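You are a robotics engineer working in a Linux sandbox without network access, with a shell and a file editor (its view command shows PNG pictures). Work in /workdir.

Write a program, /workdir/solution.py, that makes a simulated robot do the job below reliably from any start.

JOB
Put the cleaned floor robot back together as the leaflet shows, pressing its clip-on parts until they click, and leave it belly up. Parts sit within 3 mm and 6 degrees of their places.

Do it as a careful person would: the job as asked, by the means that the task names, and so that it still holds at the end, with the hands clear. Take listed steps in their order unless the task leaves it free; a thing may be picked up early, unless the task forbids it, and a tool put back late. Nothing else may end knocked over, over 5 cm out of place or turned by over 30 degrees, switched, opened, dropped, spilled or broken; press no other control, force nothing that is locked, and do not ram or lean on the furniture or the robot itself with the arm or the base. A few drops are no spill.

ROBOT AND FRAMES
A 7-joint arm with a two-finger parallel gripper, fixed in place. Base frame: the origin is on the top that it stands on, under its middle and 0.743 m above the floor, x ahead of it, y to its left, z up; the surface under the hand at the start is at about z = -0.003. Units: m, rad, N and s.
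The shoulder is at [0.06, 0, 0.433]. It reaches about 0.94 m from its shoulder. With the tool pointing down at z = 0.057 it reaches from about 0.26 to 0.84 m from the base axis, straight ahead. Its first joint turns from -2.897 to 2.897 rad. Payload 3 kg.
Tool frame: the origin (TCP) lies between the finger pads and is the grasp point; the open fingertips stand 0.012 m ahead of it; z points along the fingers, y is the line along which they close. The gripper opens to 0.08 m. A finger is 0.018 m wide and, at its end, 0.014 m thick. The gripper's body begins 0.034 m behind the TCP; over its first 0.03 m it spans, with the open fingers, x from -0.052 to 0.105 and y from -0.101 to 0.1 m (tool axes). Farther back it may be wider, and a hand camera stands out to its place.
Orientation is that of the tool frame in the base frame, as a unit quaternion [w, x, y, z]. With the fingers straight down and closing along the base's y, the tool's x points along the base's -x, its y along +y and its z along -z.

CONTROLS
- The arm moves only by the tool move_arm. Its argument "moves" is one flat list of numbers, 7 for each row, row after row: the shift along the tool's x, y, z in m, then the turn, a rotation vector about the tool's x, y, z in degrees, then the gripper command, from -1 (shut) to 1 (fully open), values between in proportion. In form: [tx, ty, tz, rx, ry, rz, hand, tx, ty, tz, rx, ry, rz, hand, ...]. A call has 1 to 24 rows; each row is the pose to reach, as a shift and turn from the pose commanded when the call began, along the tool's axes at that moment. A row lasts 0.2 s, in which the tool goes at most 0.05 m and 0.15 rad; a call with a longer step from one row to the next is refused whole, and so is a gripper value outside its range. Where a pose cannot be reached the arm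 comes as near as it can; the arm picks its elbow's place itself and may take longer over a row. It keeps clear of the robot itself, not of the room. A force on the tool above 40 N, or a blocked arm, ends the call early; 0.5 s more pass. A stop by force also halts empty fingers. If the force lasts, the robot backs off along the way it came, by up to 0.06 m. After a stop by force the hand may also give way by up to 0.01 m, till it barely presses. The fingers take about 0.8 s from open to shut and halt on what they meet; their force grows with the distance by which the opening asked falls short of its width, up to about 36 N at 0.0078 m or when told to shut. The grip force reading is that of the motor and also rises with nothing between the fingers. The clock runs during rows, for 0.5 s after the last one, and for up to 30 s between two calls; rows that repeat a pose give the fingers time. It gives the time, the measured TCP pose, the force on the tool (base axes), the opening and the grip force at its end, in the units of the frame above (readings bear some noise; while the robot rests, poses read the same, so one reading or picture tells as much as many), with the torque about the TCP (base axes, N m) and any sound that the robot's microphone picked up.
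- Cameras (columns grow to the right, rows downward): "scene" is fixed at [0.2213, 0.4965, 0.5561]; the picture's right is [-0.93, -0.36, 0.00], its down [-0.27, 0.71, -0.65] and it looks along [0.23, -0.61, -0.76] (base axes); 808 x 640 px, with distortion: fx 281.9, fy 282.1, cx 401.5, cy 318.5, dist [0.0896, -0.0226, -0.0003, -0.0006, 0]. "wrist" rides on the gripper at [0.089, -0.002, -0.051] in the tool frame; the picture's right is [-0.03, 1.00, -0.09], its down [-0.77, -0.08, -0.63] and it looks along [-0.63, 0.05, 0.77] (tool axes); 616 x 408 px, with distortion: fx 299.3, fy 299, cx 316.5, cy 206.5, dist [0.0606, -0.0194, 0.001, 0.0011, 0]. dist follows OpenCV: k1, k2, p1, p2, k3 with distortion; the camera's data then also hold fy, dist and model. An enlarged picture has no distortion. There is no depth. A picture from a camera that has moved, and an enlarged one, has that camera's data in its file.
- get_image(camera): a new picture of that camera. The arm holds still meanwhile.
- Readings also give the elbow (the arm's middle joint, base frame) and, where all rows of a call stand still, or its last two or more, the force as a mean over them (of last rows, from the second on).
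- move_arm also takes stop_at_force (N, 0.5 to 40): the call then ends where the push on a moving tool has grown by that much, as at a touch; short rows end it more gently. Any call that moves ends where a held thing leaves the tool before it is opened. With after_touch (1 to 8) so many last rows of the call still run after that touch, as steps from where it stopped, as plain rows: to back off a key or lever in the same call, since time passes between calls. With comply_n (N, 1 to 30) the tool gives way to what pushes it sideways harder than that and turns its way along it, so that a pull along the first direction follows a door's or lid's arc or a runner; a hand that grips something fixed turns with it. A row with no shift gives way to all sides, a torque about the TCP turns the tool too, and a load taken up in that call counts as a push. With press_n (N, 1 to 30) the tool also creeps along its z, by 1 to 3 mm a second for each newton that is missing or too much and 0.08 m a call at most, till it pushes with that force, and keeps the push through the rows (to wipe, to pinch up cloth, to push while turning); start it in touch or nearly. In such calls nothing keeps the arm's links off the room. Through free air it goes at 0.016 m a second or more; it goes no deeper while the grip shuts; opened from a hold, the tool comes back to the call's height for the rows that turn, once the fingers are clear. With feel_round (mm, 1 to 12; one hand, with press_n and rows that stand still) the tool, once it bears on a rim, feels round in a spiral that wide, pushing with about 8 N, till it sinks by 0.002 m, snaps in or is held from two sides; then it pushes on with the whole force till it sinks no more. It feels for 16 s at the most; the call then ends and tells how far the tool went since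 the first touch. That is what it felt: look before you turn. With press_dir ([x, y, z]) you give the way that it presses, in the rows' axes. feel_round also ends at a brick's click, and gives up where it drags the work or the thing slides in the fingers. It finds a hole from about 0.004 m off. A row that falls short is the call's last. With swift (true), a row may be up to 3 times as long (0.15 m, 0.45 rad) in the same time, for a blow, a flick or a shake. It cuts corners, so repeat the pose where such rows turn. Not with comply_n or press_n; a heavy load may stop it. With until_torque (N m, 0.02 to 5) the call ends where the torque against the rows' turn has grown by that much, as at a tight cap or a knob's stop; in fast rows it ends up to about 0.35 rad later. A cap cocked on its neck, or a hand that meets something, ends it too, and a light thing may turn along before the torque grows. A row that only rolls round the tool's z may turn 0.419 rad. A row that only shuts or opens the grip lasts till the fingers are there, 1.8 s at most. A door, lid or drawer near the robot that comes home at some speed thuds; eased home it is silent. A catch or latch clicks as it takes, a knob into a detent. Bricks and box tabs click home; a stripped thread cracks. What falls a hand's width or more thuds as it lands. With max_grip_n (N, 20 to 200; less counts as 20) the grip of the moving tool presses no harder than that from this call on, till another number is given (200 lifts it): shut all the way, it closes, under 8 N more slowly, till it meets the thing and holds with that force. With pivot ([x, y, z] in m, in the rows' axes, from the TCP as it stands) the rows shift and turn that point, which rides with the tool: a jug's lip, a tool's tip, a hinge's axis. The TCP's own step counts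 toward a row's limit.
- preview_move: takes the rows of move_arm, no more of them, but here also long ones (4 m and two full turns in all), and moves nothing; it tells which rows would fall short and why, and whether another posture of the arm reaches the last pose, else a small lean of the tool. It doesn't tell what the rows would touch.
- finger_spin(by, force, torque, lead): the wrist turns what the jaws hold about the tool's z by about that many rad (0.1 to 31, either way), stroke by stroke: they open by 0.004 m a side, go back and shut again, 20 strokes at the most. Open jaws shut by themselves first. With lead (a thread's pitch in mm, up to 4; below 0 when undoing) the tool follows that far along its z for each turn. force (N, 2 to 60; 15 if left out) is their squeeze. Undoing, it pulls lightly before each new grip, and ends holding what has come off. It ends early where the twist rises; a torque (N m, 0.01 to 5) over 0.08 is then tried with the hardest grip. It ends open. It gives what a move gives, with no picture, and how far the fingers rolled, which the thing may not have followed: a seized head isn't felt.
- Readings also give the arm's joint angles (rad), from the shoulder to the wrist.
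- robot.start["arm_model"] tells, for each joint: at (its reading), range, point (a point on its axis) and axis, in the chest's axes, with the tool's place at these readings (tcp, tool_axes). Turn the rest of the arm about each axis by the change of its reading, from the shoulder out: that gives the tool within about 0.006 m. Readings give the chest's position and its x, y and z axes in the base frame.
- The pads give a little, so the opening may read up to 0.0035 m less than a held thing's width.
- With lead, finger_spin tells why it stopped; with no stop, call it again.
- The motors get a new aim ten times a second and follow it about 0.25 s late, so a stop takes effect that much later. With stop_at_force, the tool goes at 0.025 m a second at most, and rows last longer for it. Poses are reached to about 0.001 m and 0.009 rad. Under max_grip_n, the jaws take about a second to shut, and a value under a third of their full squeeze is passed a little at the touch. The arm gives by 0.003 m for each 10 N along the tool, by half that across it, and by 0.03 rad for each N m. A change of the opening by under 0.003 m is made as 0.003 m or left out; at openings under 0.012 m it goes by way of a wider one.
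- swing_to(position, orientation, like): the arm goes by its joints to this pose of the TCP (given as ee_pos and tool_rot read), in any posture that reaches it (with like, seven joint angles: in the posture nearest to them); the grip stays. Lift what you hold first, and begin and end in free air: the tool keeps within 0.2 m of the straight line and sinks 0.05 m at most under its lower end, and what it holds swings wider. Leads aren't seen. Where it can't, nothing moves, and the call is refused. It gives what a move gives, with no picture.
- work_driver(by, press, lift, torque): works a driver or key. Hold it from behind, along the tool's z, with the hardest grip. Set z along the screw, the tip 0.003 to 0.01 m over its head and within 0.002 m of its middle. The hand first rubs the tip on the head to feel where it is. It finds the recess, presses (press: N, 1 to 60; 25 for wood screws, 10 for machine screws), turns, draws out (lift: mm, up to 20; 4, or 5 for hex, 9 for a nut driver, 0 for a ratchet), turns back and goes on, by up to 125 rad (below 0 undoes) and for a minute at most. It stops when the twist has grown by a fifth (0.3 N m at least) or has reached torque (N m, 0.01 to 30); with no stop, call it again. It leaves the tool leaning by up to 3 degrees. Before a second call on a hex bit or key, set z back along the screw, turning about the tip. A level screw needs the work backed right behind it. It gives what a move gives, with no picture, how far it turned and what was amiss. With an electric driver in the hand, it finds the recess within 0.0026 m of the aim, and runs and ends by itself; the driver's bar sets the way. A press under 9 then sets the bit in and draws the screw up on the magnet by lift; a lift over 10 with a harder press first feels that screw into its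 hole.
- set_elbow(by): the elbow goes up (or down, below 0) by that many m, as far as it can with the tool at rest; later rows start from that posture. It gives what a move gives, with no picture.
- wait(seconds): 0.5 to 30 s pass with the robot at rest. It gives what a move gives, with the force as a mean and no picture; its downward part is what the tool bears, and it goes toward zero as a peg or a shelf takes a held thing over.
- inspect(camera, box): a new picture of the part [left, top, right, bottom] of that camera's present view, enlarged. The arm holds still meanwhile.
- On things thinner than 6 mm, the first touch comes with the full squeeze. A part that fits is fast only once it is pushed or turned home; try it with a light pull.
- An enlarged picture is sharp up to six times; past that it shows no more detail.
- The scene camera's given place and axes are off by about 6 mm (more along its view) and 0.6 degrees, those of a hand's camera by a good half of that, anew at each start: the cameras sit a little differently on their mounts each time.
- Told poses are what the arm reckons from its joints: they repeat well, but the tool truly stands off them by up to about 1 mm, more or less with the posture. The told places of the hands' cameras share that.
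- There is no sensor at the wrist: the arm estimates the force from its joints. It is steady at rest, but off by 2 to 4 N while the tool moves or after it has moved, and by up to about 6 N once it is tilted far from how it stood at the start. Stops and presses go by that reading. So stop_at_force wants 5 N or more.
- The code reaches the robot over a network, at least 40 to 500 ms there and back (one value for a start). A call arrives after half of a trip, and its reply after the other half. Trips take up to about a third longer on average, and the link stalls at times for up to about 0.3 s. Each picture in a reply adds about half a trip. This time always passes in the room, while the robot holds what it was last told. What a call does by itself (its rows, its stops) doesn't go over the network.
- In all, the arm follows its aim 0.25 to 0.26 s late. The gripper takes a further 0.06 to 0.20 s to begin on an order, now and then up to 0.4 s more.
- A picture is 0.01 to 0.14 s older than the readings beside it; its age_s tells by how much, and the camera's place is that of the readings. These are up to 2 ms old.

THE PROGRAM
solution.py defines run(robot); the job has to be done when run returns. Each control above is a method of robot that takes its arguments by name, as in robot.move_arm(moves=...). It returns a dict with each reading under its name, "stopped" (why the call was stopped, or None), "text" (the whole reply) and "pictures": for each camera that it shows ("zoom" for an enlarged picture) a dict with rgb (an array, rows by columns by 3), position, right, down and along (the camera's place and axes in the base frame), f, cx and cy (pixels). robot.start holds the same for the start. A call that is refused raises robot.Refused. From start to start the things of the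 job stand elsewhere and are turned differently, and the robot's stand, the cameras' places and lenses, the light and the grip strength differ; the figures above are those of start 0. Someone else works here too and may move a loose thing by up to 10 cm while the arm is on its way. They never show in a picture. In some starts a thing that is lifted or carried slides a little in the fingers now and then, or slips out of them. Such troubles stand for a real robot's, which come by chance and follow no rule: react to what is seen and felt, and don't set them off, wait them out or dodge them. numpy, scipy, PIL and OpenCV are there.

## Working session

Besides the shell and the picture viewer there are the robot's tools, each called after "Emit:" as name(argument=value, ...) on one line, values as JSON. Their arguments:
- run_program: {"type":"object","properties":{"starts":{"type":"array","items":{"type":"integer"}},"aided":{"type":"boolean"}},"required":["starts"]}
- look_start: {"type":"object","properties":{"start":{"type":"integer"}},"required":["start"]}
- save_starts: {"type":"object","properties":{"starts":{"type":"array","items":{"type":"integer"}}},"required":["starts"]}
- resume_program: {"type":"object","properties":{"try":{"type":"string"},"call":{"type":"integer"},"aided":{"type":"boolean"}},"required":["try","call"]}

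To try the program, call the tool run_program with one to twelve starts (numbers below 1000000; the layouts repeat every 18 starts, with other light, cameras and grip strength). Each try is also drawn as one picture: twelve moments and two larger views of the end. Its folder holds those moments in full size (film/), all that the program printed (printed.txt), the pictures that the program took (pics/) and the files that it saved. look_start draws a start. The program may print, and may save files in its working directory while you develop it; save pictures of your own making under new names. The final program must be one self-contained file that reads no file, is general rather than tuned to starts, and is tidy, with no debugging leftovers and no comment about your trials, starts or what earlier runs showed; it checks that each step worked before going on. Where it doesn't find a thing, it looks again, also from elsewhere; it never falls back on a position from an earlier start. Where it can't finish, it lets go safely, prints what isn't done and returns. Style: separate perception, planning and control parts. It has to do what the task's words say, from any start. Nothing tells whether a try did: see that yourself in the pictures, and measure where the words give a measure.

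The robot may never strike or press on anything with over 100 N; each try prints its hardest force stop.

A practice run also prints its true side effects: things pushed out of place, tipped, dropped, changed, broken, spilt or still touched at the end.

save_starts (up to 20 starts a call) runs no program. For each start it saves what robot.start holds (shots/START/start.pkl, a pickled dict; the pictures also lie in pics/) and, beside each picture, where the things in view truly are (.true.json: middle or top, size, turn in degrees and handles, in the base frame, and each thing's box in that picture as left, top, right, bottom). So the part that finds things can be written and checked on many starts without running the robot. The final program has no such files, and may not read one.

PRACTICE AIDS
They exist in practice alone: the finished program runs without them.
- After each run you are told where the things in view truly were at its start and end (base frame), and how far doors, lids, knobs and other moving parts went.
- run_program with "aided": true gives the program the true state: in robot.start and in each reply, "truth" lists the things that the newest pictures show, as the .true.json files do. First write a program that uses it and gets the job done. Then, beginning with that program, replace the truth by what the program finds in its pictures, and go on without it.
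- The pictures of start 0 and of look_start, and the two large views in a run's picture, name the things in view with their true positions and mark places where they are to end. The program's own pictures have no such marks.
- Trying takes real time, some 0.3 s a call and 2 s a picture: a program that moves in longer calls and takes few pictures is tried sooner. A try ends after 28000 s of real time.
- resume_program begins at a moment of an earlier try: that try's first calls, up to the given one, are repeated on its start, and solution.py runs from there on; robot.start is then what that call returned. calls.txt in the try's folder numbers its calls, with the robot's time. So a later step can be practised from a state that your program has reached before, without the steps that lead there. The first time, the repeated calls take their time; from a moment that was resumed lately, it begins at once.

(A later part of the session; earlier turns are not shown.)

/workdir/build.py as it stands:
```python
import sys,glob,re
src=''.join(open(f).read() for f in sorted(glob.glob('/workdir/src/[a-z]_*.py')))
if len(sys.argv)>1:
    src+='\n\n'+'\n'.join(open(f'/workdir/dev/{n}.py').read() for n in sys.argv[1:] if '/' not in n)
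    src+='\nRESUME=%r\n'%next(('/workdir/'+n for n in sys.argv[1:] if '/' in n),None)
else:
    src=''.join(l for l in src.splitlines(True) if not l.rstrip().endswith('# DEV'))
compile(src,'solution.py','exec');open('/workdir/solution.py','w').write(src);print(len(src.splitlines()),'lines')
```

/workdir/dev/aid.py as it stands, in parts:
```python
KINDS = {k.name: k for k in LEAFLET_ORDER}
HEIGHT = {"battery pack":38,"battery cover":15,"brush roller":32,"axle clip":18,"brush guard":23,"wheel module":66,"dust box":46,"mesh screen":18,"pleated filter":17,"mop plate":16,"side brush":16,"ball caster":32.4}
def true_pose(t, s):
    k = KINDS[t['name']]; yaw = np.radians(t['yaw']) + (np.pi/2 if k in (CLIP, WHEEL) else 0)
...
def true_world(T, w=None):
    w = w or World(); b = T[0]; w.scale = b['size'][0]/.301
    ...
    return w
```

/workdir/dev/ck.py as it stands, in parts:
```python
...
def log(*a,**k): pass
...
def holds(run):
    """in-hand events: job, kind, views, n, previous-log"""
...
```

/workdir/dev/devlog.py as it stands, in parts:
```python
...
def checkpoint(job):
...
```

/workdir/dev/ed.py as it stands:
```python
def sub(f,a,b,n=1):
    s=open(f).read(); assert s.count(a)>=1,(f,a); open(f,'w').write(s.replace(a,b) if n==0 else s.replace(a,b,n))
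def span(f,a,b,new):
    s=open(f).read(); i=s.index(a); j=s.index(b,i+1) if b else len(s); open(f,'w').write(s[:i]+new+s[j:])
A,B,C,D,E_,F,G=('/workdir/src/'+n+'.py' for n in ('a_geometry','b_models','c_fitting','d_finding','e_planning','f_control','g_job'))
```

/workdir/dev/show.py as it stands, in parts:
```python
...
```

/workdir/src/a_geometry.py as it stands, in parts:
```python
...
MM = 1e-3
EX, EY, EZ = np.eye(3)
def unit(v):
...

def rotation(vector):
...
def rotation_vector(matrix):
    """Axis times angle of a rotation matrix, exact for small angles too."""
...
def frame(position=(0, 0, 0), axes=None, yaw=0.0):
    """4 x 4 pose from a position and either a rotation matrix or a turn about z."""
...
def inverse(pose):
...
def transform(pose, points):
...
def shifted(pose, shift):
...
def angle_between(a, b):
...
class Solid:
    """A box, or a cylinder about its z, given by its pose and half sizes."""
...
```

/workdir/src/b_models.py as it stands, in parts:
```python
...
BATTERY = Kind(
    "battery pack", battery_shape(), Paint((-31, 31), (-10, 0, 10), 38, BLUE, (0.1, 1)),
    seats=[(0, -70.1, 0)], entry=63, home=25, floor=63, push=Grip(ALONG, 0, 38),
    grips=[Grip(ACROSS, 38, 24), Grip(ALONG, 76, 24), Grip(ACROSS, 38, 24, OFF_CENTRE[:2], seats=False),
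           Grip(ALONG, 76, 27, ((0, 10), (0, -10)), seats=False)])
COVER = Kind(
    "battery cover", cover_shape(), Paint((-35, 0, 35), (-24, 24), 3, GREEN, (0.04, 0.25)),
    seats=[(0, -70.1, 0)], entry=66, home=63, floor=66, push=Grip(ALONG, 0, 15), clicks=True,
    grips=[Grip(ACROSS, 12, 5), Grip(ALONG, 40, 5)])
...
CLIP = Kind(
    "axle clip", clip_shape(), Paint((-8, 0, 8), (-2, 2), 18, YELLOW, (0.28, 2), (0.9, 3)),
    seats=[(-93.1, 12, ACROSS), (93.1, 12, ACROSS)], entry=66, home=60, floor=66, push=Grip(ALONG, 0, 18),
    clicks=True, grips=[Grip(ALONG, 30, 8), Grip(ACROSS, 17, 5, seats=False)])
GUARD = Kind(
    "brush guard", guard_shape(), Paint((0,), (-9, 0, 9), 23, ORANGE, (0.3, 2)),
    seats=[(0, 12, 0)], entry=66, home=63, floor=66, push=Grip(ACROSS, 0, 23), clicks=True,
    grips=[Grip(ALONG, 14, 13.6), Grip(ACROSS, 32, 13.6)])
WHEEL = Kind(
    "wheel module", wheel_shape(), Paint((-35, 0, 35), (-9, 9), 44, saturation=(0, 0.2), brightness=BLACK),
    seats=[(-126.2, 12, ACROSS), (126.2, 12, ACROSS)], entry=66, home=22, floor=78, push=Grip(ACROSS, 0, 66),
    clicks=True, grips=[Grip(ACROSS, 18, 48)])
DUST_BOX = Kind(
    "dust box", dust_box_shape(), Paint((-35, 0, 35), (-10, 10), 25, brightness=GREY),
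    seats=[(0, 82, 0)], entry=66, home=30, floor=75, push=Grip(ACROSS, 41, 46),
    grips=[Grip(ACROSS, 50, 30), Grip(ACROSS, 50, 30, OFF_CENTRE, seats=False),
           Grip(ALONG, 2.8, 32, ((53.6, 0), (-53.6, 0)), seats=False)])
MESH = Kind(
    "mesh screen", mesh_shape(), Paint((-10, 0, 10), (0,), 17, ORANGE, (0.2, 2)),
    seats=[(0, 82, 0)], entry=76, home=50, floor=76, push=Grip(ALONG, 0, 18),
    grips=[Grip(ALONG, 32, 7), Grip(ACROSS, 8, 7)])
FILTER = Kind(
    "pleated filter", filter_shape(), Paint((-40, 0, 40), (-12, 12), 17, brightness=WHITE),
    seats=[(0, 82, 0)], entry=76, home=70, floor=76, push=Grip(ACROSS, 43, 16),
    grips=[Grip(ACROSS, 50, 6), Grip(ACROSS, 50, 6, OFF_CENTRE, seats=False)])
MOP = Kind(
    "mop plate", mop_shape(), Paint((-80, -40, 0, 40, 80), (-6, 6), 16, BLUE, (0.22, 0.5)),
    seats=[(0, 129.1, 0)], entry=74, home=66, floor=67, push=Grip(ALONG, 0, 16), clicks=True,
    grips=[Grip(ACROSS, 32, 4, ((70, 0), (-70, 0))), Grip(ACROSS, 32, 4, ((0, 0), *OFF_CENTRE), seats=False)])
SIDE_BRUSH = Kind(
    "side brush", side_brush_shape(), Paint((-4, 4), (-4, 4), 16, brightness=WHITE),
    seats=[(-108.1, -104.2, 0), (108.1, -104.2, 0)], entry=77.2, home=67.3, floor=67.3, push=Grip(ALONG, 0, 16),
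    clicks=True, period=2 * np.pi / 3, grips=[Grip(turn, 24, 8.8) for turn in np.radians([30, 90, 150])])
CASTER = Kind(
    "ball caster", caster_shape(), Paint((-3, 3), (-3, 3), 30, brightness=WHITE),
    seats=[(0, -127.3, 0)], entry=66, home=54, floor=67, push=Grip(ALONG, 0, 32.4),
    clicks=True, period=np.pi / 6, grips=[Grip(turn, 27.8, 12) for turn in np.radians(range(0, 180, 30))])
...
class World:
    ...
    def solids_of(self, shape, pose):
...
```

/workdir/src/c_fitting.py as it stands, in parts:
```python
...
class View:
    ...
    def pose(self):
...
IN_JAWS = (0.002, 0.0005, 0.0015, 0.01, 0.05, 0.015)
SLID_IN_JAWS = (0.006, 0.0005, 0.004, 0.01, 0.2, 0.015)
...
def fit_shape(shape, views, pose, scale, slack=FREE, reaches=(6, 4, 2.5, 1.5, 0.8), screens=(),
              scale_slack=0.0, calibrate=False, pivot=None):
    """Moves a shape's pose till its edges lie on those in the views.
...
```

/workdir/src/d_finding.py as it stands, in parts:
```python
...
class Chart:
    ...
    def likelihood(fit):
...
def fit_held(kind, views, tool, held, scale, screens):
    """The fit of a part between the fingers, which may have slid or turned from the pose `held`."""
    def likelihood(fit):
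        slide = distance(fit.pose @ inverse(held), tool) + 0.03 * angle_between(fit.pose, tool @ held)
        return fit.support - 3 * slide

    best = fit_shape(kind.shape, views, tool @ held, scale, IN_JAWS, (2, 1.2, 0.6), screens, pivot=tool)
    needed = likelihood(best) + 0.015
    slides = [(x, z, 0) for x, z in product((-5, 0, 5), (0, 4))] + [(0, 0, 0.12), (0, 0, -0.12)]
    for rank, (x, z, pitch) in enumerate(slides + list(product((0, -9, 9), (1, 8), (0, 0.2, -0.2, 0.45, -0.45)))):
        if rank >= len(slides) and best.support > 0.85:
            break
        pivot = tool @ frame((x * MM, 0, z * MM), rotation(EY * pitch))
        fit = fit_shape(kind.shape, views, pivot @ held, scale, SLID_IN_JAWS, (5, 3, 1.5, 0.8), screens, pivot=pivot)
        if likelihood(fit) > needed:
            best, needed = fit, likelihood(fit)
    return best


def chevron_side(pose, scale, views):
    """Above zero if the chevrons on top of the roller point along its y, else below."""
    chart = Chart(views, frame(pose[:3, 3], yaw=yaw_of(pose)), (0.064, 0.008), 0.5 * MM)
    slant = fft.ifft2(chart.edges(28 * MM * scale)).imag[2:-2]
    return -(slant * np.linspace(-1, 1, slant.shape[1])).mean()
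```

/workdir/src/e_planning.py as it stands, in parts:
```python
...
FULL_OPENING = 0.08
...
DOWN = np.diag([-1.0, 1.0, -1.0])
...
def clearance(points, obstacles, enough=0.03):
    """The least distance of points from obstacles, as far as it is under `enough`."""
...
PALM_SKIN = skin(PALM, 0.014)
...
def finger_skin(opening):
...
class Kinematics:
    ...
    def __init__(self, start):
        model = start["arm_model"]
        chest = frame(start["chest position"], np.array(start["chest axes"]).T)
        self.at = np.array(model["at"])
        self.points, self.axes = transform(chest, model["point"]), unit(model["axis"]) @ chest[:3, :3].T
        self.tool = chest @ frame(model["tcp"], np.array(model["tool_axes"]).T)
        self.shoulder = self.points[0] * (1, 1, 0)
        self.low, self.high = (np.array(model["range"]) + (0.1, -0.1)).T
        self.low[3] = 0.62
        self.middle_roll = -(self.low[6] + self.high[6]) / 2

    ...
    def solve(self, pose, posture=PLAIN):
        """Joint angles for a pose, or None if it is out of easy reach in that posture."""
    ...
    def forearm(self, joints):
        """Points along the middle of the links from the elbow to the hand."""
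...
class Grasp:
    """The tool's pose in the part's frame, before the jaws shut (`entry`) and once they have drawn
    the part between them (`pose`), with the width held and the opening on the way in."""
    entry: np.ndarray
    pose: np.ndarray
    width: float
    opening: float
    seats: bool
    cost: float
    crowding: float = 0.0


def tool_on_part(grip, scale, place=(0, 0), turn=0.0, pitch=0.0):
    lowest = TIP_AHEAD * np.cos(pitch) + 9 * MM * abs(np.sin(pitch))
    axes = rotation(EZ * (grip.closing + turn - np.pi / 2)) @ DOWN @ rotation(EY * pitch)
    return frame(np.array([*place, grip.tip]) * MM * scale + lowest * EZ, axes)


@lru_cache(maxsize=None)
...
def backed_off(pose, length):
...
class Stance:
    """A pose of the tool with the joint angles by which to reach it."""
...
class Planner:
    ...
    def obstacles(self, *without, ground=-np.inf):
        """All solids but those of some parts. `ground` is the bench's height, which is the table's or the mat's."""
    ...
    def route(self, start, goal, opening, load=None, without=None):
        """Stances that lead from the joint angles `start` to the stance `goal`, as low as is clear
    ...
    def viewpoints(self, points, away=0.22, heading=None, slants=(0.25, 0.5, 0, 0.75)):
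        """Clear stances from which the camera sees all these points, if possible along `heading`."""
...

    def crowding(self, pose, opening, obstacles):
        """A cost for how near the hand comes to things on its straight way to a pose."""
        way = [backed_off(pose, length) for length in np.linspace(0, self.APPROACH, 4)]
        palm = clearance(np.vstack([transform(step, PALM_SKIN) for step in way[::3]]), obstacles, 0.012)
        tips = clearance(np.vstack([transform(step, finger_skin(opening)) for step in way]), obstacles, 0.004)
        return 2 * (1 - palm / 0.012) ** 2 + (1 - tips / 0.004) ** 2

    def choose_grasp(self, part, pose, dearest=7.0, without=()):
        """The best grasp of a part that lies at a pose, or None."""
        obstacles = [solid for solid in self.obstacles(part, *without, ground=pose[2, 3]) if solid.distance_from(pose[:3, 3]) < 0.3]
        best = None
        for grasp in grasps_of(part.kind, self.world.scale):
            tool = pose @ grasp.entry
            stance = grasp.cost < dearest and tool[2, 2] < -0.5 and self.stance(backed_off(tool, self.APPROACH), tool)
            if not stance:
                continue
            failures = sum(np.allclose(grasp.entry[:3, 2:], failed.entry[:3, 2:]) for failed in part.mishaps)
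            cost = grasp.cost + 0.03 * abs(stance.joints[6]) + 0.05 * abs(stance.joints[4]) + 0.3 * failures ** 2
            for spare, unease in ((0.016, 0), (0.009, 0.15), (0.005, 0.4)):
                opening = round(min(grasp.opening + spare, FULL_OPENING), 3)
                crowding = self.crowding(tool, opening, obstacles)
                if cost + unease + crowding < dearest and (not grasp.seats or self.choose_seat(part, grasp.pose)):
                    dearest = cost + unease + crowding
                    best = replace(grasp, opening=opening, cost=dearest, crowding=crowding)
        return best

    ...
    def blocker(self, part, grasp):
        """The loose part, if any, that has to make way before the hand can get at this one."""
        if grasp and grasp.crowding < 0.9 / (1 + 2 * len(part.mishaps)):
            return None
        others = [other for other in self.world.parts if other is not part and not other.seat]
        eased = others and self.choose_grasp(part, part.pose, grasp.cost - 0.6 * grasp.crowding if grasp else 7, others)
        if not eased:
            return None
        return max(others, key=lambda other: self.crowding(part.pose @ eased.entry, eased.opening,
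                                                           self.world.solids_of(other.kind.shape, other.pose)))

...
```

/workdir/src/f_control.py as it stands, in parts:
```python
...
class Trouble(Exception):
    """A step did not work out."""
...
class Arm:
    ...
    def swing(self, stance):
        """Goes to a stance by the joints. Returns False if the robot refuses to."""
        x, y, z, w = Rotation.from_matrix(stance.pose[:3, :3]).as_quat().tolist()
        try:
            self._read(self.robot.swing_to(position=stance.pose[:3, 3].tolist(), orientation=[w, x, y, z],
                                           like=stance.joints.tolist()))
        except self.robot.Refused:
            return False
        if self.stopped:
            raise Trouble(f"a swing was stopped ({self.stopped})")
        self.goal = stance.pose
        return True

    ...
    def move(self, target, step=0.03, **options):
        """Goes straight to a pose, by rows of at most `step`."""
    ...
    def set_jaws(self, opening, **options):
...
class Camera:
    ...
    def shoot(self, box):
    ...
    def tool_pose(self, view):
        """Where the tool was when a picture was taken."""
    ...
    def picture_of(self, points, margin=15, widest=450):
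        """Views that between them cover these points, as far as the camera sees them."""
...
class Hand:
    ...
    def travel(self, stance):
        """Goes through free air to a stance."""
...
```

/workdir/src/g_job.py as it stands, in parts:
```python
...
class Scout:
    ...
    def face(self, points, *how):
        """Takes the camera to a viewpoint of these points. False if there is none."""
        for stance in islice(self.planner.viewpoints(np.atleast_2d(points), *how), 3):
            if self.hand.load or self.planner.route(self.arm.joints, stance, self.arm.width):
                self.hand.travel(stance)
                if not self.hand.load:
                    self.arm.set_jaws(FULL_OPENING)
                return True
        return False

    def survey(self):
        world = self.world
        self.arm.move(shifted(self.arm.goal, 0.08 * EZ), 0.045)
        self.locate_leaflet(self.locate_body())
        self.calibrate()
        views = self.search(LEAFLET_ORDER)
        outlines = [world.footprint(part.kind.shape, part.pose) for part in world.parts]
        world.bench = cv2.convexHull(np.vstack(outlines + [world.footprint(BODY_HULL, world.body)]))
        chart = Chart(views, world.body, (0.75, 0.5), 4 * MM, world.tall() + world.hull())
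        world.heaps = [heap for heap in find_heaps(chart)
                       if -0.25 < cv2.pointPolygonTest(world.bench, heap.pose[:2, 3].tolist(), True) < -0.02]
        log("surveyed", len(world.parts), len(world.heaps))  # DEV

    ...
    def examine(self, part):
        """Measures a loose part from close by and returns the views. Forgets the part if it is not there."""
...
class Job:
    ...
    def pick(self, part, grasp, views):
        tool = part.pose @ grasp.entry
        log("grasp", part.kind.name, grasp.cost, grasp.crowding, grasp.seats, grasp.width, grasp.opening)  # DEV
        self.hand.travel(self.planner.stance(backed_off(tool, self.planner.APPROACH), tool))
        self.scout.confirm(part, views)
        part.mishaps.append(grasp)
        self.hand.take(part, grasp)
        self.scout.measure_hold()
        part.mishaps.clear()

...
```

Emit:
run_program(starts=[0,50], aided=true)

```text
start 0: the program ran to its end; ended at 930 s after 600 calls; force stops 0; side effects: none; picture: runs/022_start0/film.png
truly, at the start (base frame, m): floor robot body middle [0.36, -0.066, 0.042], turned -104.0 degrees; battery pack middle [0.142, -0.341, 0.023], turned -88.0 degrees; brush roller middle [0.436, 0.285, 0.02], turned -101.0 degrees; dust box middle [0.251, 0.36, 0.027], turned 92.0 degrees; mesh screen middle [0.369, -0.314, 0.013], turned 74.0 degrees; pleated filter middle [0.273, -0.498, 0.013], turned 73.0 degrees; battery cover middle [0.119, -0.445, 0.012], turned 148.0 degrees; brush guard middle [0.531, 0.272, 0.015], turned -80.0 degrees; axle clip middle [0.322, 0.283, 0.013], turned 91.0 degrees; wheel module middle [0.356, 0.151, 0.036], turned -128.0 degrees; side brush middle [0.279, 0.201, 0.012], turned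 47.0 degrees; axle clip middle [0.331, 0.388, 0.013], turned 87.0 degrees; wheel module middle [0.297, -0.247, 0.036], turned -133.0 degrees; side brush middle [0.282, -0.337, 0.012], turned -7.0 degrees; ball caster middle [0.358, 0.248, 0.02], turned 102.0 degrees; mop plate middle [0.435, -0.384, 0.012], turned -93.0 degrees
truly, at the end (base frame, m): floor robot body middle [0.36, -0.066, 0.042], turned -104.0 degrees; brush roller middle [0.371, -0.069, 0.058], turned -104.0 degrees; dust box middle [0.438, -0.085, 0.056], turned 76.0 degrees; pleated filter middle [0.438, -0.085, 0.08], turned -104.0 degrees; battery cover middle [0.294, -0.05, 0.073], turned 76.0 degrees; brush guard middle [0.372, -0.069, 0.077], turned -104.0 degrees; axle clip middle [0.393, 0.019, 0.072], turned 76.0 degrees; wheel module middle [0.401, 0.05, 0.058], turned -104.0 degrees; side brush middle [0.286, 0.049, 0.078], turned -95.0 degrees; axle clip middle [0.35, -0.156, 0.072], turned -104.0 degrees; wheel module middle [0.343, -0.187, 0.058], turned -104.0 degrees; side brush middle [0.235, -0.154, 0.078], turned -104.0 degrees; ball caster middle [0.241, -0.037, 0.072], turned -151.0 degrees; mop plate middle [0.482, -0.095, 0.076], turned -104.0 degrees; service mat middle [0.342, -0.058, 0.003], turned -101.0 degrees; leaflet middle [0.676, -0.027, 0.129], turned -101.0 degrees
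brush roller: it slipped out of the fingers
brush roller: the jaws did not shut on it
brush roller: the jaws did not shut on it
wheel module: it slipped out of the fingers
mop plate: it has moved
All parts are home.

start 50: the program ran to its end; ended at 64 s after 52 calls; force stops 0; side effects: none; picture: runs/022_start50/film.png
truly, at the start (base frame, m): floor robot body middle [0.461, 0.012, 0.04], turned -135.0 degrees; battery pack middle [0.213, -0.072, 0.021], turned 58.0 degrees; brush roller middle [0.757, 0.339, 0.018], turned 128.0 degrees; dust box middle [0.619, 0.383, 0.025], turned 50.0 degrees; mesh screen middle [0.366, -0.202, 0.012], turned 53.0 degrees; pleated filter middle [0.2, -0.328, 0.011], turned -161.0 degrees; battery cover middle [0.07, -0.212, 0.01], turned -126.0 degrees; brush guard middle [0.851, 0.18, 0.014], turned -167.0 degrees; axle clip middle [0.704, 0.458, 0.004], turned 71.0 degrees; wheel module middle [0.596, 0.177, 0.035], turned -94.0 degrees; side brush middle [0.529, 0.297, 0.011], turned 26.0 degrees; axle clip middle [0.682, 0.315, 0.012], turned -63.0 degrees; wheel module middle [0.32, -0.117, 0.035], turned 65.0 degrees; side brush middle [0.285, -0.177, 0.011], turned 20.0 degrees; ball caster middle [0.641, 0.287, 0.019], turned -102.0 degrees; mop plate middle [0.333, -0.355, 0.011], turned -137.0 degrees
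truly, at the end (base frame, m): floor robot body middle [0.461, 0.012, 0.04], turned -135.0 degrees; battery pack middle [0.213, -0.072, 0.021], turned 58.0 degrees; brush roller middle [0.757, 0.339, 0.018], turned 128.0 degrees; dust box middle [0.619, 0.383, 0.025], turned 50.0 degrees; mesh screen middle [0.366, -0.202, 0.012], turned 53.0 degrees; pleated filter middle [0.2, -0.328, 0.011], turned -161.0 degrees; battery cover middle [0.07, -0.212, 0.01], turned -126.0 degrees; brush guard middle [0.851, 0.18, 0.014], turned -167.0 degrees; axle clip middle [0.704, 0.458, 0.004], turned 71.0 degrees; wheel module middle [0.596, 0.177, 0.035], turned -94.0 degrees; side brush middle [0.529, 0.297, 0.011], turned 26.0 degrees; axle clip middle [0.682, 0.315, 0.012], turned -63.0 degrees; wheel module middle [0.32, -0.117, 0.035], turned 65.0 degrees; side brush middle [0.285, -0.177, 0.011], turned 20.0 degrees; ball caster middle [0.641, 0.287, 0.019], turned -102.0 degrees; mop plate middle [0.333, -0.355, 0.011], turned -137.0 degrees
Stopped: the arm refuses the way.
Not fitted: battery pack, battery cover, brush roller, axle clip, brush guard, wheel module, dust box, mesh screen, pleated filter, mop plate, side brush, ball caster
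```

```bash
cd /workdir && ./lg 022_start50 . 170 | tail -12; ./lg 022_start0 . 120 | awk '($1>=120 && $1<=215)' | grep -v -E 'checkp|touch'; ./lg 022_start0 'TROUBLE|pushed|release|real' 60 | awk '{printf "%s; ",$0}'
```

```text
43 47: spotted wheel module 0.903 {-0.1 -0.6 -2.3|-0 t0} 
43 47: spotted mesh screen 0.959 {-0.5 -0.4 0.1|0 t1} 
43 47: spotted pleated filter 0.913 {0.2 0.3 1.2|-0 t0} 
43 47: spotted mop plate 0.881 {0.5 -0.3 -0.6|-1 t4} 
43 47: spotted side brush 0.921 {0.6 0.2 -1.5|0 t1} 
43 47: refused [-0.723 -0.091 -0.101 2.39 -0.059 1.27 0.021] [-1.07 -0.899 0.00214 2.91 0.0691 1.2 -3.24] 
44 58: refused [-0.89 -0.497 -0.054 2.65 0.002 1.24 -1.61] [-1.07 -0.899 0.00214 2.91 0.0691 1.2 -3.24] 
45 61: refused [-0.974 -0.698 -0.031 2.78 0.031 1.22 -2.42] [-1.07 -0.899 0.00214 2.91 0.0691 1.2 -3.24] 
46 63: refused [-0.962 -0.803 -0.072 2.85 0.007 1.21 -2.79] [-1.07 -0.899 0.00214 2.91 0.0691 1.2 -3.24] 
46 63: refused [-0.962 -0.803 -0.072 2.85 0.007 1.21 -2.79] [-1.01 -0.851 -0.0349 2.88 0.0381 1.2 -3.01] 
46 63: GAVE UP the arm refuses the way 
46 63: real time 79.23 cpu 10.43 
122 178: confirm 0.928 0.931 0.898 {-0.5 -0.5 0.6|0 t0}  #13
126 185: gripped 0.0297 0.03 [0.5 -0.6 1] 
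129 187: in hand 0.915 0.846 <0.8 0.3 -0.8|0 0.4 -0.1> {0.5 0.2 1.8|0 t0}  #14
131 190:   ~ moved axle clip [-9 2 0] -7 
131 190:   ~ moved ball caster [-47 7 0] 9 
131 190:   > stopped: the held thing left the tool 
131 190: TROUBLE brush roller it slipped out of the fingers 
140 200: relocated 0.944 <-0.1 -0.5 0.3|0 0 0>  #15
162 222: spotted brush roller 0.951 {-0.4 0 0.7|180 t0} 
169 229: examined brush roller 0.872 0.872 0.906 {-0.4 -0.3 1.2|180 t0}  #16
171 232: examined axle clip 0.99 0.99 1 {0.3 0.1 0.1|0 t0}  #17
171 232: grasp brush roller 0.837 0.0174 True 0.03 0.078 
174 236: confirm 0.893 0.92 0.854 {-0.4 -0.2 1.3|-0 t0}  #18
178 247: gripped 0.0587 0.03 [1.3 -1.2 -0.1] 
178 247: TROUBLE brush roller the jaws did not shut on it 
187 256: relocated 0.947 <0 -0.1 0.1|0 0 0>  #19
189 261: examined brush roller 0.87 0.87 0.944 {-0.4 -0.7 1.4|0 t0}  #20
191 264: examined dust box 0.965 0.965 1 {0.9 -0.6 -1.2|0 t1}  #21
191 264: grasp brush roller 1.14 0.0234 True 0.03 0.078 
194 268: confirm 0.885 0.918 0.849 {-0.4 -0.5 1.2|0 t0}  #22
198 279: gripped 0.0587 0.03 [0.8 -0.1 -1.2] 
198 279: TROUBLE brush roller the jaws did not shut on it 
207 288: relocated 0.946 <0.1 0.4 0|0 0 0>  #23
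209 292: examined brush roller 0.891 0.891 0.944 {-0.6 0.1 1.3|0 t0}  #24
214 301: grasp brush roller 1.22 0 False 0.03 0.046 
82 110: release at 42.18 0 ; 89 125: pushed battery pack -1.05 [0 0.5 1.9] ; 114 167: release at 64.17 1 ; 131 190: TROUBLE brush roller it slipped out of the fingers ; 178 247: TROUBLE brush roller the jaws did not shut on it ; 198 279: TROUBLE brush roller the jaws did not shut on it ; 253 358: release at 57.01 0 ; 259 368: pushed brush roller -0.132 [0.1 0 1.1] ; 279 400: release at 60.88 1 ; 300 433: release at 60.78 1 ; 323 470: release at 63.66 1 ; 344 500: release at 38.63 0 ; 351 517: pushed wheel module 0.164 [-0.4 0.2 3.8] ; 363 537: TROUBLE wheel module it slipped out of the fingers ; 395 579: release at 37.41 0 ; 402 596: pushed wheel module 0.246 [0.8 -1.7 3.9] ; 423 629: release at 46.84 0 ; 429 639: pushed dust box 0.507 [0.7 -1.2 1.6] ; 447 672: release at 71.32 0 ; 453 683: pushed mesh screen 1.26 [0.8 -2.1 0] ; 471 713: release at 71.92 0 ; 477 721: pushed pleated filter 1.56 [0.3 -1.2 2.9] ; 483 733: TROUBLE mop plate it has moved ; 509 775: release at 67.89 0 ; 515 788: pushed mop plate 0.734 [0 -1 2.6] ; 535 826: release at 66.56 1 ; 559 872: release at 68.15 1 ; 581 909: release at 55.85 0 ; 587 920: pushed ball caster 0.157 [1.4 0 -0.1] ; 595 929: real time 1497 cpu 119.2 ; 
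```

```bash
cd /workdir && ./lg 022_start0 . 120 | awk '($1>=355 && $1<=385) || ($1>=500 && $1<=562)' | grep -v -E 'checkp|touch'; python3 dev/show.py 022_start0 300 12 16 18
```

```text
356 525: examined wheel module 0.802 0.9 1 {0.4 0.6 -0.1|-0 t0}  #52
356 525: grasp wheel module 0.0344 0 True 0.0174 0.033 
358 529: confirm 0.898 0.909 1 {0.4 0.4 0.2|-0 t0}  #53
362 536: gripped 0.017 0.0174 [0.5 0.8 1.1] 
363 537:   > stopped in row 4: the held thing left the tool 
363 537: TROUBLE wheel module it slipped out of the fingers 
372 548: relocated 0.965 <0 -0.1 0|0 0 0.1>  #54
377 551: spotted wheel module 0.94 {2.3 -0.9 -4.3|0 t2} 
379 555: examined wheel module 0.828 0.931 1 {0.1 0.4 0.3|0 t0}  #55
379 555: grasp wheel module 0.0339 0 True 0.0174 0.033 
381 559: confirm 0.919 0.91 1 {0.2 0.4 0|0 t0}  #56
385 566: gripped 0.0173 0.0174 [1.2 -1.1 0.2] 
500 761: in hand 0.988 0.522 <0.2 0.3 0.5|0 0 -0.1> {0.9 -0.4 0.3|1 t0}  #80
504 765: in hand 0.995 0.567 <0 0 0|0.1 0 0> {0.6 -0.5 0.6|0 t0}  #81
504 765: body 0.992 0.0612 <-0.5 -0.3 -0.2|0 0.1 0> 2  #82
506 770:   at 69.12 for 69 [0.8 -0.3 -1.3] 
508 775:   at 67.37 for 66 [-0.9 -0.5 5.1] 
508 775:   at 67.37 for 66 [-0.9 -0.5 5.1] 
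509 775: in hand 0.97 0.518 <0 0 -0.1|0 -0.4 0> {-0.3 -0.1 0.8|1 t0}  #83
509 775: release at 67.89 0 
515 788: pushed mop plate 0.734 [0 -1 2.6] 
516 789: SEATED mop plate 1 {-1.0 -1.0 -0.2|0 t0} 
519 795: examined side brush 0.967 0.967 0.993 {-0.4 -0.4 0|0 t0}  #84
519 795: grasp side brush 0.0362 0 True 0.0232 0.039 
521 800: confirm 0.97 0.976 0.865 {-0.3 -0.4 -0.3|0 t0}  #85
525 807: gripped 0.022 0.0232 [1.7 -0.3 1.5] 
527 809: in hand 0.967 0.681 <-0.3 0.4 0.1|-0.2 -1.3 0.2> {-0.1 -1.3 -0.1|-0 t1}  #86
527 809: refused [-1.01 0.59 0.005 2.6 0.016 -0.044 1.19] [-0.643 0.315 0.145 2.73 2.63 -0.0935 0.766] 
531 815: in hand 0.934 0.785 <0.2 -0.1 0|0.3 -1.1 0.2> {-0.3 -0.2 -0.2|0 t1}  #87
531 815: body 0.982 0.0868 <0.2 0.2 0|0 0 -0.1> 2  #88
533 820:   at 72.14 for 72.2 [0.1 -0.7 1] 
535 826:   at 66.56 for 67.3 [1.1 0.3 1.9] 
535 826:   at 66.56 for 67.3 [1.1 0.3 1.9] 
535 826: release at 66.56 1 
537 828: SEATED side brush 1 {0.4 -0.4 -0.9|0 t0} 
541 835: examined side brush 0.742 0.99 1 {0.1 1.0 0|-0 t0}  #89
541 835: grasp side brush 0.223 0.121 True 0.0232 0.039 
543 839: confirm 0.978 0.969 0.849 {0.1 0.9 -0.1|-0 t0}  #90
547 847: gripped 0.022 0.0232 [1 -0.3 -0.2] 
549 848: in hand 0.97 0.675 <0 0.3 0.5|0 -1.6 -0.4> {1.7 0.3 -0.1|-0 t2}  #91
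551 854: refused [0.29 0.288 -0.01 2.8 0.091 0.054 1.83] [0.142 0.328 0.265 2.7 2.61 -0.12 -0.404] 
555 859: in hand 0.733 0.796 <0 0 0|0.3 1.5 -0.5> {-0.7 -0.1 -0.3|-8 t2}  #92
555 859: body 0.924 0.0841 <-0.4 0.6 0|0 0 0> 2  #93
557 867:   at 72.18 for 72.2 [-0.4 -0.2 0.7] 
559 872:   at 68.15 for 67.3 [-0.4 -0.9 0.2] 
559 872:   at 68.15 for 67.3 [-0.4 -0.9 0.2] 
559 872: release at 68.15 1 
561 874: SEATED side brush 1 {0 0.5 -0.8|-9 t0} 
```

View /workdir/v.png

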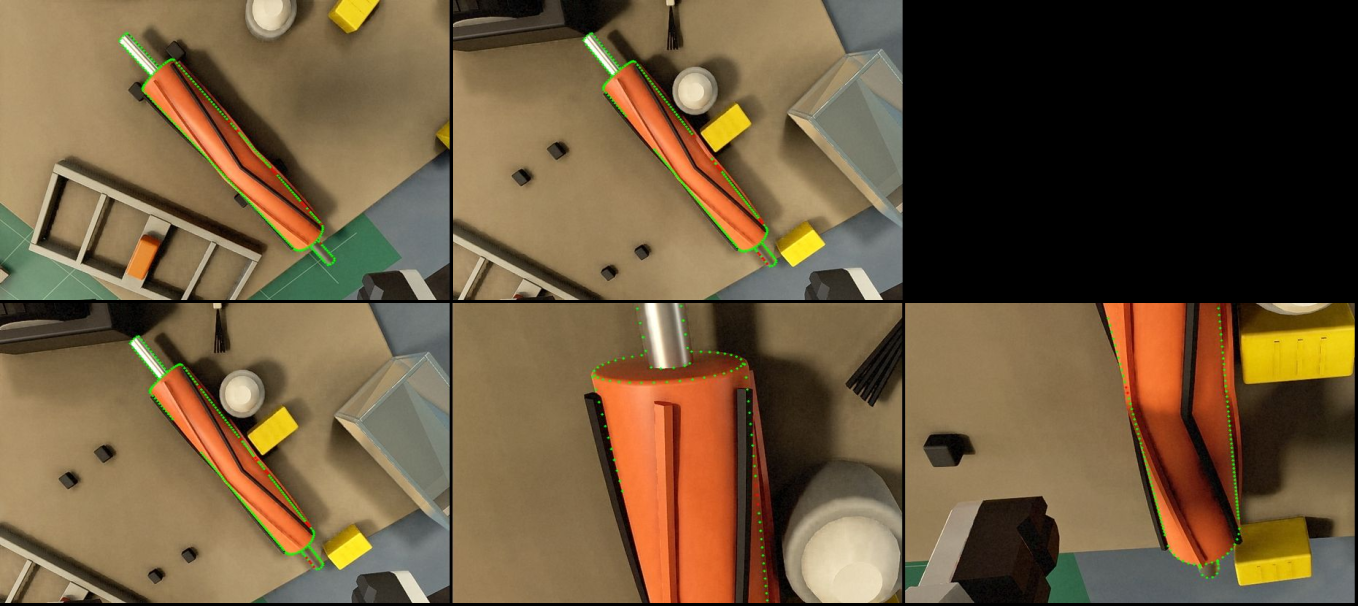

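```bash
cd /workdir && python3 - <<'E'
exec(open('dev/ed.py').read())
# side brush spin
span(D,'    best = fit_shape(kind.shape, views, tool @ held','def chevron_side','''    round_part = kind.period < np.pi
    firm, loose = ((*slack[:5], 0.2) if round_part else slack for slack in (IN_JAWS, SLID_IN_JAWS))
    best = fit_shape(kind.shape, views, tool @ held, scale, firm, (2, 1.2, 0.6), screens, pivot=tool)
    needed = likelihood(best) + 0.015
    small = [(x, z, 0, 0) for x, z in product((-5, 0, 5), (0, 4))] + [(0, 0, pitch, 0) for pitch in (0.12, -0.12)]
    small += [(0, z, 0, spin) for z, spin in product((0, 4), (0.2, -0.2, 0.45, -0.45)) if round_part]
    large = list(product((0, -9, 9), (1, 8), (0, 0.2, -0.2, 0.45, -0.45), [0]))
    for rank, (x, z, pitch, spin) in enumerate(small + large):
        if rank >= len(small) and best.support > 0.85:
            break
        pivot = tool @ frame((x * MM, 0, z * MM), rotation((0, pitch, spin)))
        fit = fit_shape(kind.shape, views, pivot @ held, scale, loose, (5, 3, 1.5, 0.8), screens, pivot=pivot)
        if likelihood(fit) > needed:
            best, needed = fit, likelihood(fit)
    return best


''')
sub(E_,"        self.low[3] = 0.62\n","        self.low[[1, 3]] = -0.6, 0.62\n")
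span(G,'        for stance in islice(self.planner.viewpoints','    def survey','''        for stance in islice(self.planner.viewpoints(np.atleast_2d(points), *how), 4):
            with suppress(Trouble):
                self.hand.travel(stance)
                self.arm.set_jaws(FULL_OPENING)
                return True
        return False

''')
sub(F,'''        except self.robot.Refused:
''','''        except self.robot.Refused:
            log("  refusal", str(__import__("sys").exc_info()[1])[:150])  # DEV
''')
span(E_,'    def crowding','    def choose_grasp','''    def crowding(self, pose, opening, obstacles, swept=()):
        """A cost for how near the hand comes to things on its straight way to a pose, and at the
        further points `swept` that its fingers pass as they shut."""
        way = [backed_off(pose, length) for length in np.linspace(0, self.APPROACH, 4)]
        palm = clearance(np.vstack([transform(step, PALM_SKIN) for step in way[::3]]), obstacles, 0.012)
        tips = clearance(np.vstack([*swept, *(transform(step, finger_skin(opening)) for step in way)]), obstacles, 0.004)
        return 2 * (1 - palm / 0.012) ** 2 + (1 - tips / 0.004) ** 2

''')
sub(E_,'''    crowding: float = 0.0

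''','''    crowding: float = 0.0

    def swept(self, pose):
        """Sets of points that the fingers pass as they shut on a part at a pose."""
        half_shut = round((self.opening + self.width) / 2, 3)
        return [transform(pose @ self.entry, finger_skin(half_shut)),
                transform(pose @ self.pose, finger_skin(round(self.width, 3)))][:1 + (angle_between(self.entry, self.pose) < 0.1)]

''')
sub(E_,"crowding = self.crowding(tool, opening, obstacles)","crowding = self.crowding(tool, opening, obstacles, grasp.swept(pose))")
sub(E_,'''        return max(others, key=lambda other: self.crowding(part.pose @ eased.entry, eased.opening,
                                                           self.world.solids_of(other.kind.shape, other.pose)))''','''        return max(others, key=lambda other: self.crowding(
            part.pose @ eased.entry, eased.opening, self.world.solids_of(other.kind.shape, other.pose), eased.swept(part.pose)))''')
sub(G,'''        part.mishaps.append(grasp)
''','')
sub(G,'''        tool = part.pose @ grasp.entry
''','''        tool = part.pose @ grasp.entry
        part.mishaps.append(grasp)
''')
E
cat > /tmp/a.py <<'E'
exec(open('/workdir/dev/ck.py').read())
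for run in ('022_start0','021_start3'):
    for get,k,n,l in holds(run):
        if k is SIDE_BRUSH:
            j,V=get(); s=j.world.scale; tool=j.camera.tool_pose(V[-1])
            for turn in (0,np.pi):
                held=inverse(tool_on_part(k.grips[0],s,turn=turn)); f=fit_held(k,V,tool,held,s,[]); d=inverse(tool)@f.pose@inverse(held)
                print(run,n,turn>0,round(f.support,2),d[:3,3]*1e3,np.degrees(rotation_vector(d[:3,:3])))
E
python3 /tmp/a.py; cat runs/02[0-2]*/log.txt | grep 'in hand' | awk '{print $5}' | sort -n | head -12 | tr '\n' ' '
cat > dev/topple.py <<'E'
def _assemble(job):
    w, hand, arm, P, sc = job.world, job.hand, job.arm, job.planner, job.scout
    spy = arm.robot; spy.job = job; rng = np.random.default_rng(int(abs(w.body[0, 3]) * 1e5)); out = []
    for kind in (CLIP, BATTERY, CASTER, SIDE_BRUSH, WHEEL, DUST_BOX, MESH, FILTER, COVER, GUARD, MOP, CLIP, SIDE_BRUSH):
        try:
            part = w.loose(kind)[0]; views = sc.examine(part)
            if not views: continue
            g = P.choose_grasp(part, part.pose); job.pick(part, g, views); at = part.pose[:3, 3]
            for _ in range(400):
                ax = unit([*rng.normal(size=2), 0]); ang = rng.uniform(1.4, 2.3)
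                tool = frame(at * (1, 1, 0) + (*rng.normal(size=2) * .03, rng.uniform(.08, .17)), rotation(ax * ang) @ rotation(EZ * rng.uniform(0, 7)) @ DOWN)
                k = P.kinematics; q = None
                for post in (0,):
                    q = k.solve(tool, post)
                if q is not None and clearance(transform(tool, PALM_SKIN), P.obstacles(part)) > .02 and k.forearm(q)[:, 2].min() > .1 and P.route(arm.joints, Stance(tool, q), arm.width, None, part): break
            else: tool = shifted(arm.goal, .1 * EZ); q = k.solve(tool)
            hand.travel(Stance(tool, q)); hand.load = None; arm.set_jaws(.08); log('dropped', kind.name, ang)
            arm.move(shifted(arm.goal, .08 * EZ)); w.parts.remove(part)
            sc.face(tool[:3, 3] * (1, 1, 0), .45); job.camera.shoot((0, 0, 616, 408))
            T = [t for t in spy.last['truth'] if t['name'] == kind.name]
            t = min(T, key=lambda t: np.linalg.norm(tool[:2, 3] - t['centre'][:2]) - .2 * (t['tilt'] > 30)); log(t); V = []
            for h in (0, 1.7, -1.7):
                az = np.arctan2(t['centre'][1], t['centre'][0] - .06)
                if sc.face(np.array(t['centre']), .24, az + h, (.5, .25)): V += job.camera.picture_of(np.array(t['centre']) + np.array(list(product((-1, 1), (-1, 1), (-.2, .2)))) * max(t['size']) * .5, 20, 700)
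            out.append((kind.name, t, [(dict(rgb=v.rgb, f=v.f, cx=v.centre[0], cy=v.centre[1], position=v.told[:3, 3], right=v.told[:3, 0], down=v.told[:3, 1], along=v.told[:3, 2])) for v in V], job.camera.mount, w.scale, w.body))
            _pickle.dump(out, open('toppled.pkl', 'wb'))
            w.heaps.append(Solid(frame(t['centre']), np.array([.02, .02, (t['foot_top_z'][1] - t['foot_top_z'][0]) / 2])))
        except (Trouble, IndexError, ValueError, AttributeError) as e:
            log('skip', kind.name, e); hand.load = None; arm.set_jaws(.08); arm.move(shifted(arm.goal, .05 * EZ))
    w.heaps = [h for h in w.heaps if h.cylinder]; checkpoint(job); raise Trouble('enough')
Job.assemble = _assemble
E
python3 build.py aid devlog topple
```

```text
022_start0 527 False 0.84 [-0.238  0.338 -0.38 ] [-0.081  0.31  -1.405]
022_start0 527 True 0.97 [-0.152  0.378 -0.031] [-0.134 -1.312  0.256]
022_start0 531 False 0.82 [-0.018  0.306 -0.385] [-0.103 -0.674  1.727]
022_start0 531 True 0.93 [0.004 0.286 0.013] [ 0.164 -2.351  0.447]
022_start0 549 False 0.86 [-0.059  0.299  0.091] [-0.096 -0.127 -1.35 ]
022_start0 549 True 0.97 [-0.002  0.275  0.428] [-0.195 -1.824 -0.654]
022_start0 555 False 0.83 [0.034 0.29  0.415] [-0.002 -0.077 -1.951]
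022_start0 555 True 0.95 [-0.416  0.028  1.119] [-0.554 -1.2   -9.348]
021_start3 578 False 0.95 [ 0.856  0.024 -0.624] [ 0.065 -0.448  0.05 ]
021_start3 578 True 0.74 [ 0.581  0.315 -0.264] [ 0.376 -1.897 26.292]
021_start3 581 False 0.95 [ 0.522  0.045 -0.345] [ 0.035 -0.555  0.08 ]
021_start3 581 True 0.74 [ 0.082 -0.109 -0.044] [ -0.302  -1.071 -30.508]
021_start3 600 False 0.84 [-0.485 -0.09  -0.373] [ 0.074 -0.42  -1.506]
021_start3 600 True 0.96 [-0.571 -0.108 -0.032] [ 0.254 -1.767  0.081]
021_start3 603 False 0.77 [-1.139 -0.158  0.405] [ 0.049 -0.813  0.457]
021_start3 603 True 0.94 [-1.136 -0.157  0.485] [ 0.359 -1.079 -0.288]
0.733 0.864 0.876 0.892 0.898 0.903 0.915 0.917 0.918 0.922 0.922 0.925 2076 lines
```

Emit:
run_program(starts=[41,44,49], aided=true)

```text
start 41: the program ran to its end; ended at 690 s after 387 calls; force stops 2, the hardest at 207 N; side effects: vac filter was dropped, not set down; picture: runs/023_start41/film.png
truly, at the start (base frame, m): floor robot body middle [0.369, 0.126, 0.039], turned -79.0 degrees; battery pack middle [0.475, -0.33, 0.017], turned 93.0 degrees; brush roller middle [0.352, 0.453, 0.017], turned -84.0 degrees; dust box middle [0.189, 0.501, 0.024], turned 70.0 degrees; mesh screen middle [0.453, -0.082, 0.011], turned 90.0 degrees; pleated filter middle [0.34, -0.334, 0.008], turned -7.0 degrees; battery cover middle [0.281, -0.249, 0.009], turned 99.0 degrees; brush guard middle [0.485, 0.522, 0.013], turned -143.0 degrees; axle clip middle [0.246, 0.441, 0.011], turned 24.0 degrees; wheel module middle [0.312, 0.326, 0.034], turned 70.0 degrees; side brush middle [0.195, 0.359, 0.01], turned 36.0 degrees; axle clip middle [0.055, 0.355, 0.003], turned 8.0 degrees; wheel module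 middle [0.352, -0.069, 0.034], turned 103.0 degrees; side brush middle [0.358, -0.143, 0.01], turned 120.0 degrees; ball caster middle [0.256, 0.599, 0.01], turned 80.0 degrees; mop plate middle [0.532, -0.157, 0.01], turned 95.0 degrees
truly, at the end (base frame, m): floor robot body middle [0.369, 0.126, 0.039], turned -79.0 degrees; battery pack middle [0.568, -0.38, 0.014], turned -178.0 degrees; brush roller middle [0.354, 0.454, 0.017], turned -84.0 degrees; dust box middle [0.016, 0.443, 0.016], turned 90.0 degrees; mesh screen middle [0.499, -0.02, 0.046], turned 107.0 degrees; pleated filter middle [0.389, -0.406, 0.018], turned 124.0 degrees; battery cover middle [0.211, -0.258, 0.009], turned -169.0 degrees; brush guard middle [0.493, 0.465, 0.013], turned -153.0 degrees; axle clip middle [0.197, 0.352, 0.01], turned 14.0 degrees; wheel module middle [0.312, 0.326, 0.034], turned 70.0 degrees; side brush middle [0.249, 0.314, 0.01], turned 124.0 degrees; axle clip middle [0.127, 0.368, 0.002], turned 145.0 degrees; wheel module middle [0.265, -0.148, 0.017], turned -14.0 degrees; side brush middle [0.337, -0.141, 0.01], turned -125.0 degrees; ball caster middle [0.318, 0.458, 0.015], turned -169.0 degrees; mop plate middle [0.605, -0.146, 0.007], turned -41.0 degrees
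Stopped: enough.
Not fitted: battery pack, battery cover, brush roller, axle clip, brush guard, wheel module, dust box, mesh screen, pleated filter, mop plate, side brush, ball caster

start 44: the program ran to its end; ended at 737 s after 392 calls; force stops 0; side effects: vac screen was dropped, not set down; picture: runs/023_start44/film.png
truly, at the start (base frame, m): floor robot body middle [0.38, 0.065, 0.043], turned -87.0 degrees; battery pack middle [0.236, -0.21, 0.024], turned -132.0 degrees; brush roller middle [0.431, 0.41, 0.021], turned -95.0 degrees; dust box middle [0.381, 0.564, 0.025], turned -155.0 degrees; mesh screen middle [0.422, -0.184, 0.014], turned 76.0 degrees; pleated filter middle [0.377, -0.371, 0.014], turned 152.0 degrees; battery cover middle [0.228, -0.332, 0.013], turned -132.0 degrees; brush guard middle [0.563, 0.441, 0.017], turned -125.0 degrees; axle clip middle [0.275, 0.455, 0.014], turned 62.0 degrees; wheel module middle [0.367, 0.267, 0.038], turned 116.0 degrees; side brush middle [0.258, 0.324, 0.013], turned -146.0 degrees; axle clip middle [0.264, 0.404, 0.014], turned 111.0 degrees; wheel module middle [0.337, -0.13, 0.038], turned 77.0 degrees; side brush middle [0.32, -0.218, 0.013], turned 144.0 degrees; ball caster middle [0.147, 0.356, 0.013], turned -103.0 degrees; mop plate middle [0.505, -0.246, 0.013], turned 103.0 degrees
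truly, at the end (base frame, m): floor robot body middle [0.38, 0.065, 0.043], turned -87.0 degrees; battery pack middle [0.229, -0.18, 0.043], turned -18.0 degrees; brush roller middle [0.431, 0.41, 0.021], turned -95.0 degrees; dust box middle [0.346, 0.54, 0.028], turned -146.0 degrees; mesh screen middle [0.404, -0.189, 0.018], turned -136.0 degrees; pleated filter middle [0.277, -0.262, 0.03], turned 118.0 degrees; battery cover middle [0.229, -0.289, 0.013], turned 104.0 degrees; brush guard middle [0.549, 0.407, 0.017], turned 62.0 degrees; axle clip middle [0.21, 0.479, 0.006], turned -9.0 degrees; wheel module middle [0.367, 0.267, 0.038], turned 116.0 degrees; side brush middle [0.215, 0.352, 0.013], turned 119.0 degrees; axle clip middle [0.17, 0.336, 0.006], turned 95.0 degrees; wheel module middle [0.494, -0.1, 0.038], turned -55.0 degrees; ball caster middle [0.169, 0.31, 0.011], turned -5.0 degrees; mop plate middle [0.415, -0.15, 0.026], turned 149.0 degrees; service mat middle [0.368, 0.077, 0.004], turned -95.0 degrees
Stopped: enough.
Not fitted: battery pack, battery cover, brush roller, axle clip, brush guard, wheel module, dust box, mesh screen, pleated filter, mop plate, side brush, ball caster

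start 49: the program ran to its end; ended at 791 s after 389 calls; force stops 1, the hardest at 49 N; side effects: vac caster on the floor; vac guard was dropped, not set down; picture: runs/023_start49/film.png
truly, at the start (base frame, m): floor robot body middle [0.361, 0.072, 0.039], turned -80.0 degrees; battery pack middle [0.251, -0.222, 0.021], turned -180.0 degrees; brush roller middle [0.374, 0.386, 0.019], turned -89.0 degrees; dust box middle [0.207, 0.404, 0.025], turned -67.0 degrees; mesh screen middle [0.426, -0.141, 0.012], turned -119.0 degrees; pleated filter middle [0.363, -0.337, 0.012], turned -98.0 degrees; battery cover middle [0.237, -0.344, 0.011], turned 69.0 degrees; brush guard middle [0.498, 0.401, 0.015], turned 6.0 degrees; axle clip middle [0.291, 0.395, 0.012], turned 101.0 degrees; wheel module middle [0.341, 0.27, 0.034], turned -111.0 degrees; side brush middle [0.194, 0.282, 0.011], turned -164.0 degrees; axle clip middle [0.034, 0.356, 0.005], turned -6.0 degrees; wheel module middle [0.356, -0.121, 0.034], turned 105.0 degrees; side brush middle [0.342, -0.205, 0.011], turned 7.0 degrees; ball caster middle [0.244, 0.536, 0.012], turned -97.0 degrees; mop plate middle [0.5, -0.276, 0.011], turned -66.0 degrees
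truly, at the end (base frame, m): floor robot body middle [0.361, 0.072, 0.039], turned -80.0 degrees; battery pack middle [0.155, -0.169, 0.017], turned 125.0 degrees; brush roller middle [0.374, 0.386, 0.019], turned -89.0 degrees; dust box middle [0.163, 0.363, 0.024], turned -54.0 degrees; mesh screen middle [0.323, -0.114, 0.019], turned -18.0 degrees; pleated filter middle [0.398, -0.428, 0.004], turned 157.0 degrees; battery cover middle [0.215, -0.278, 0.011], turned 58.0 degrees; brush guard middle [0.485, 0.443, 0.015], turned -68.0 degrees; axle clip middle [0.304, 0.317, 0.012], turned -177.0 degrees; wheel module middle [0.341, 0.27, 0.034], turned -111.0 degrees; side brush middle [-0.099, 0.219, 0.004], turned -157.0 degrees; axle clip middle [0.08, 0.275, 0.004], turned 143.0 degrees; wheel module middle [0.255, -0.141, 0.034], turned 98.0 degrees; side brush middle [0.277, -0.22, 0.011], turned -108.0 degrees; mop plate middle [0.523, -0.398, 0.004], turned 2.0 degrees
Stopped: enough.
Not fitted: battery pack, battery cover, brush roller, axle clip, brush guard, wheel module, dust box, mesh screen, pleated filter, mop plate, side brush, ball caster
```

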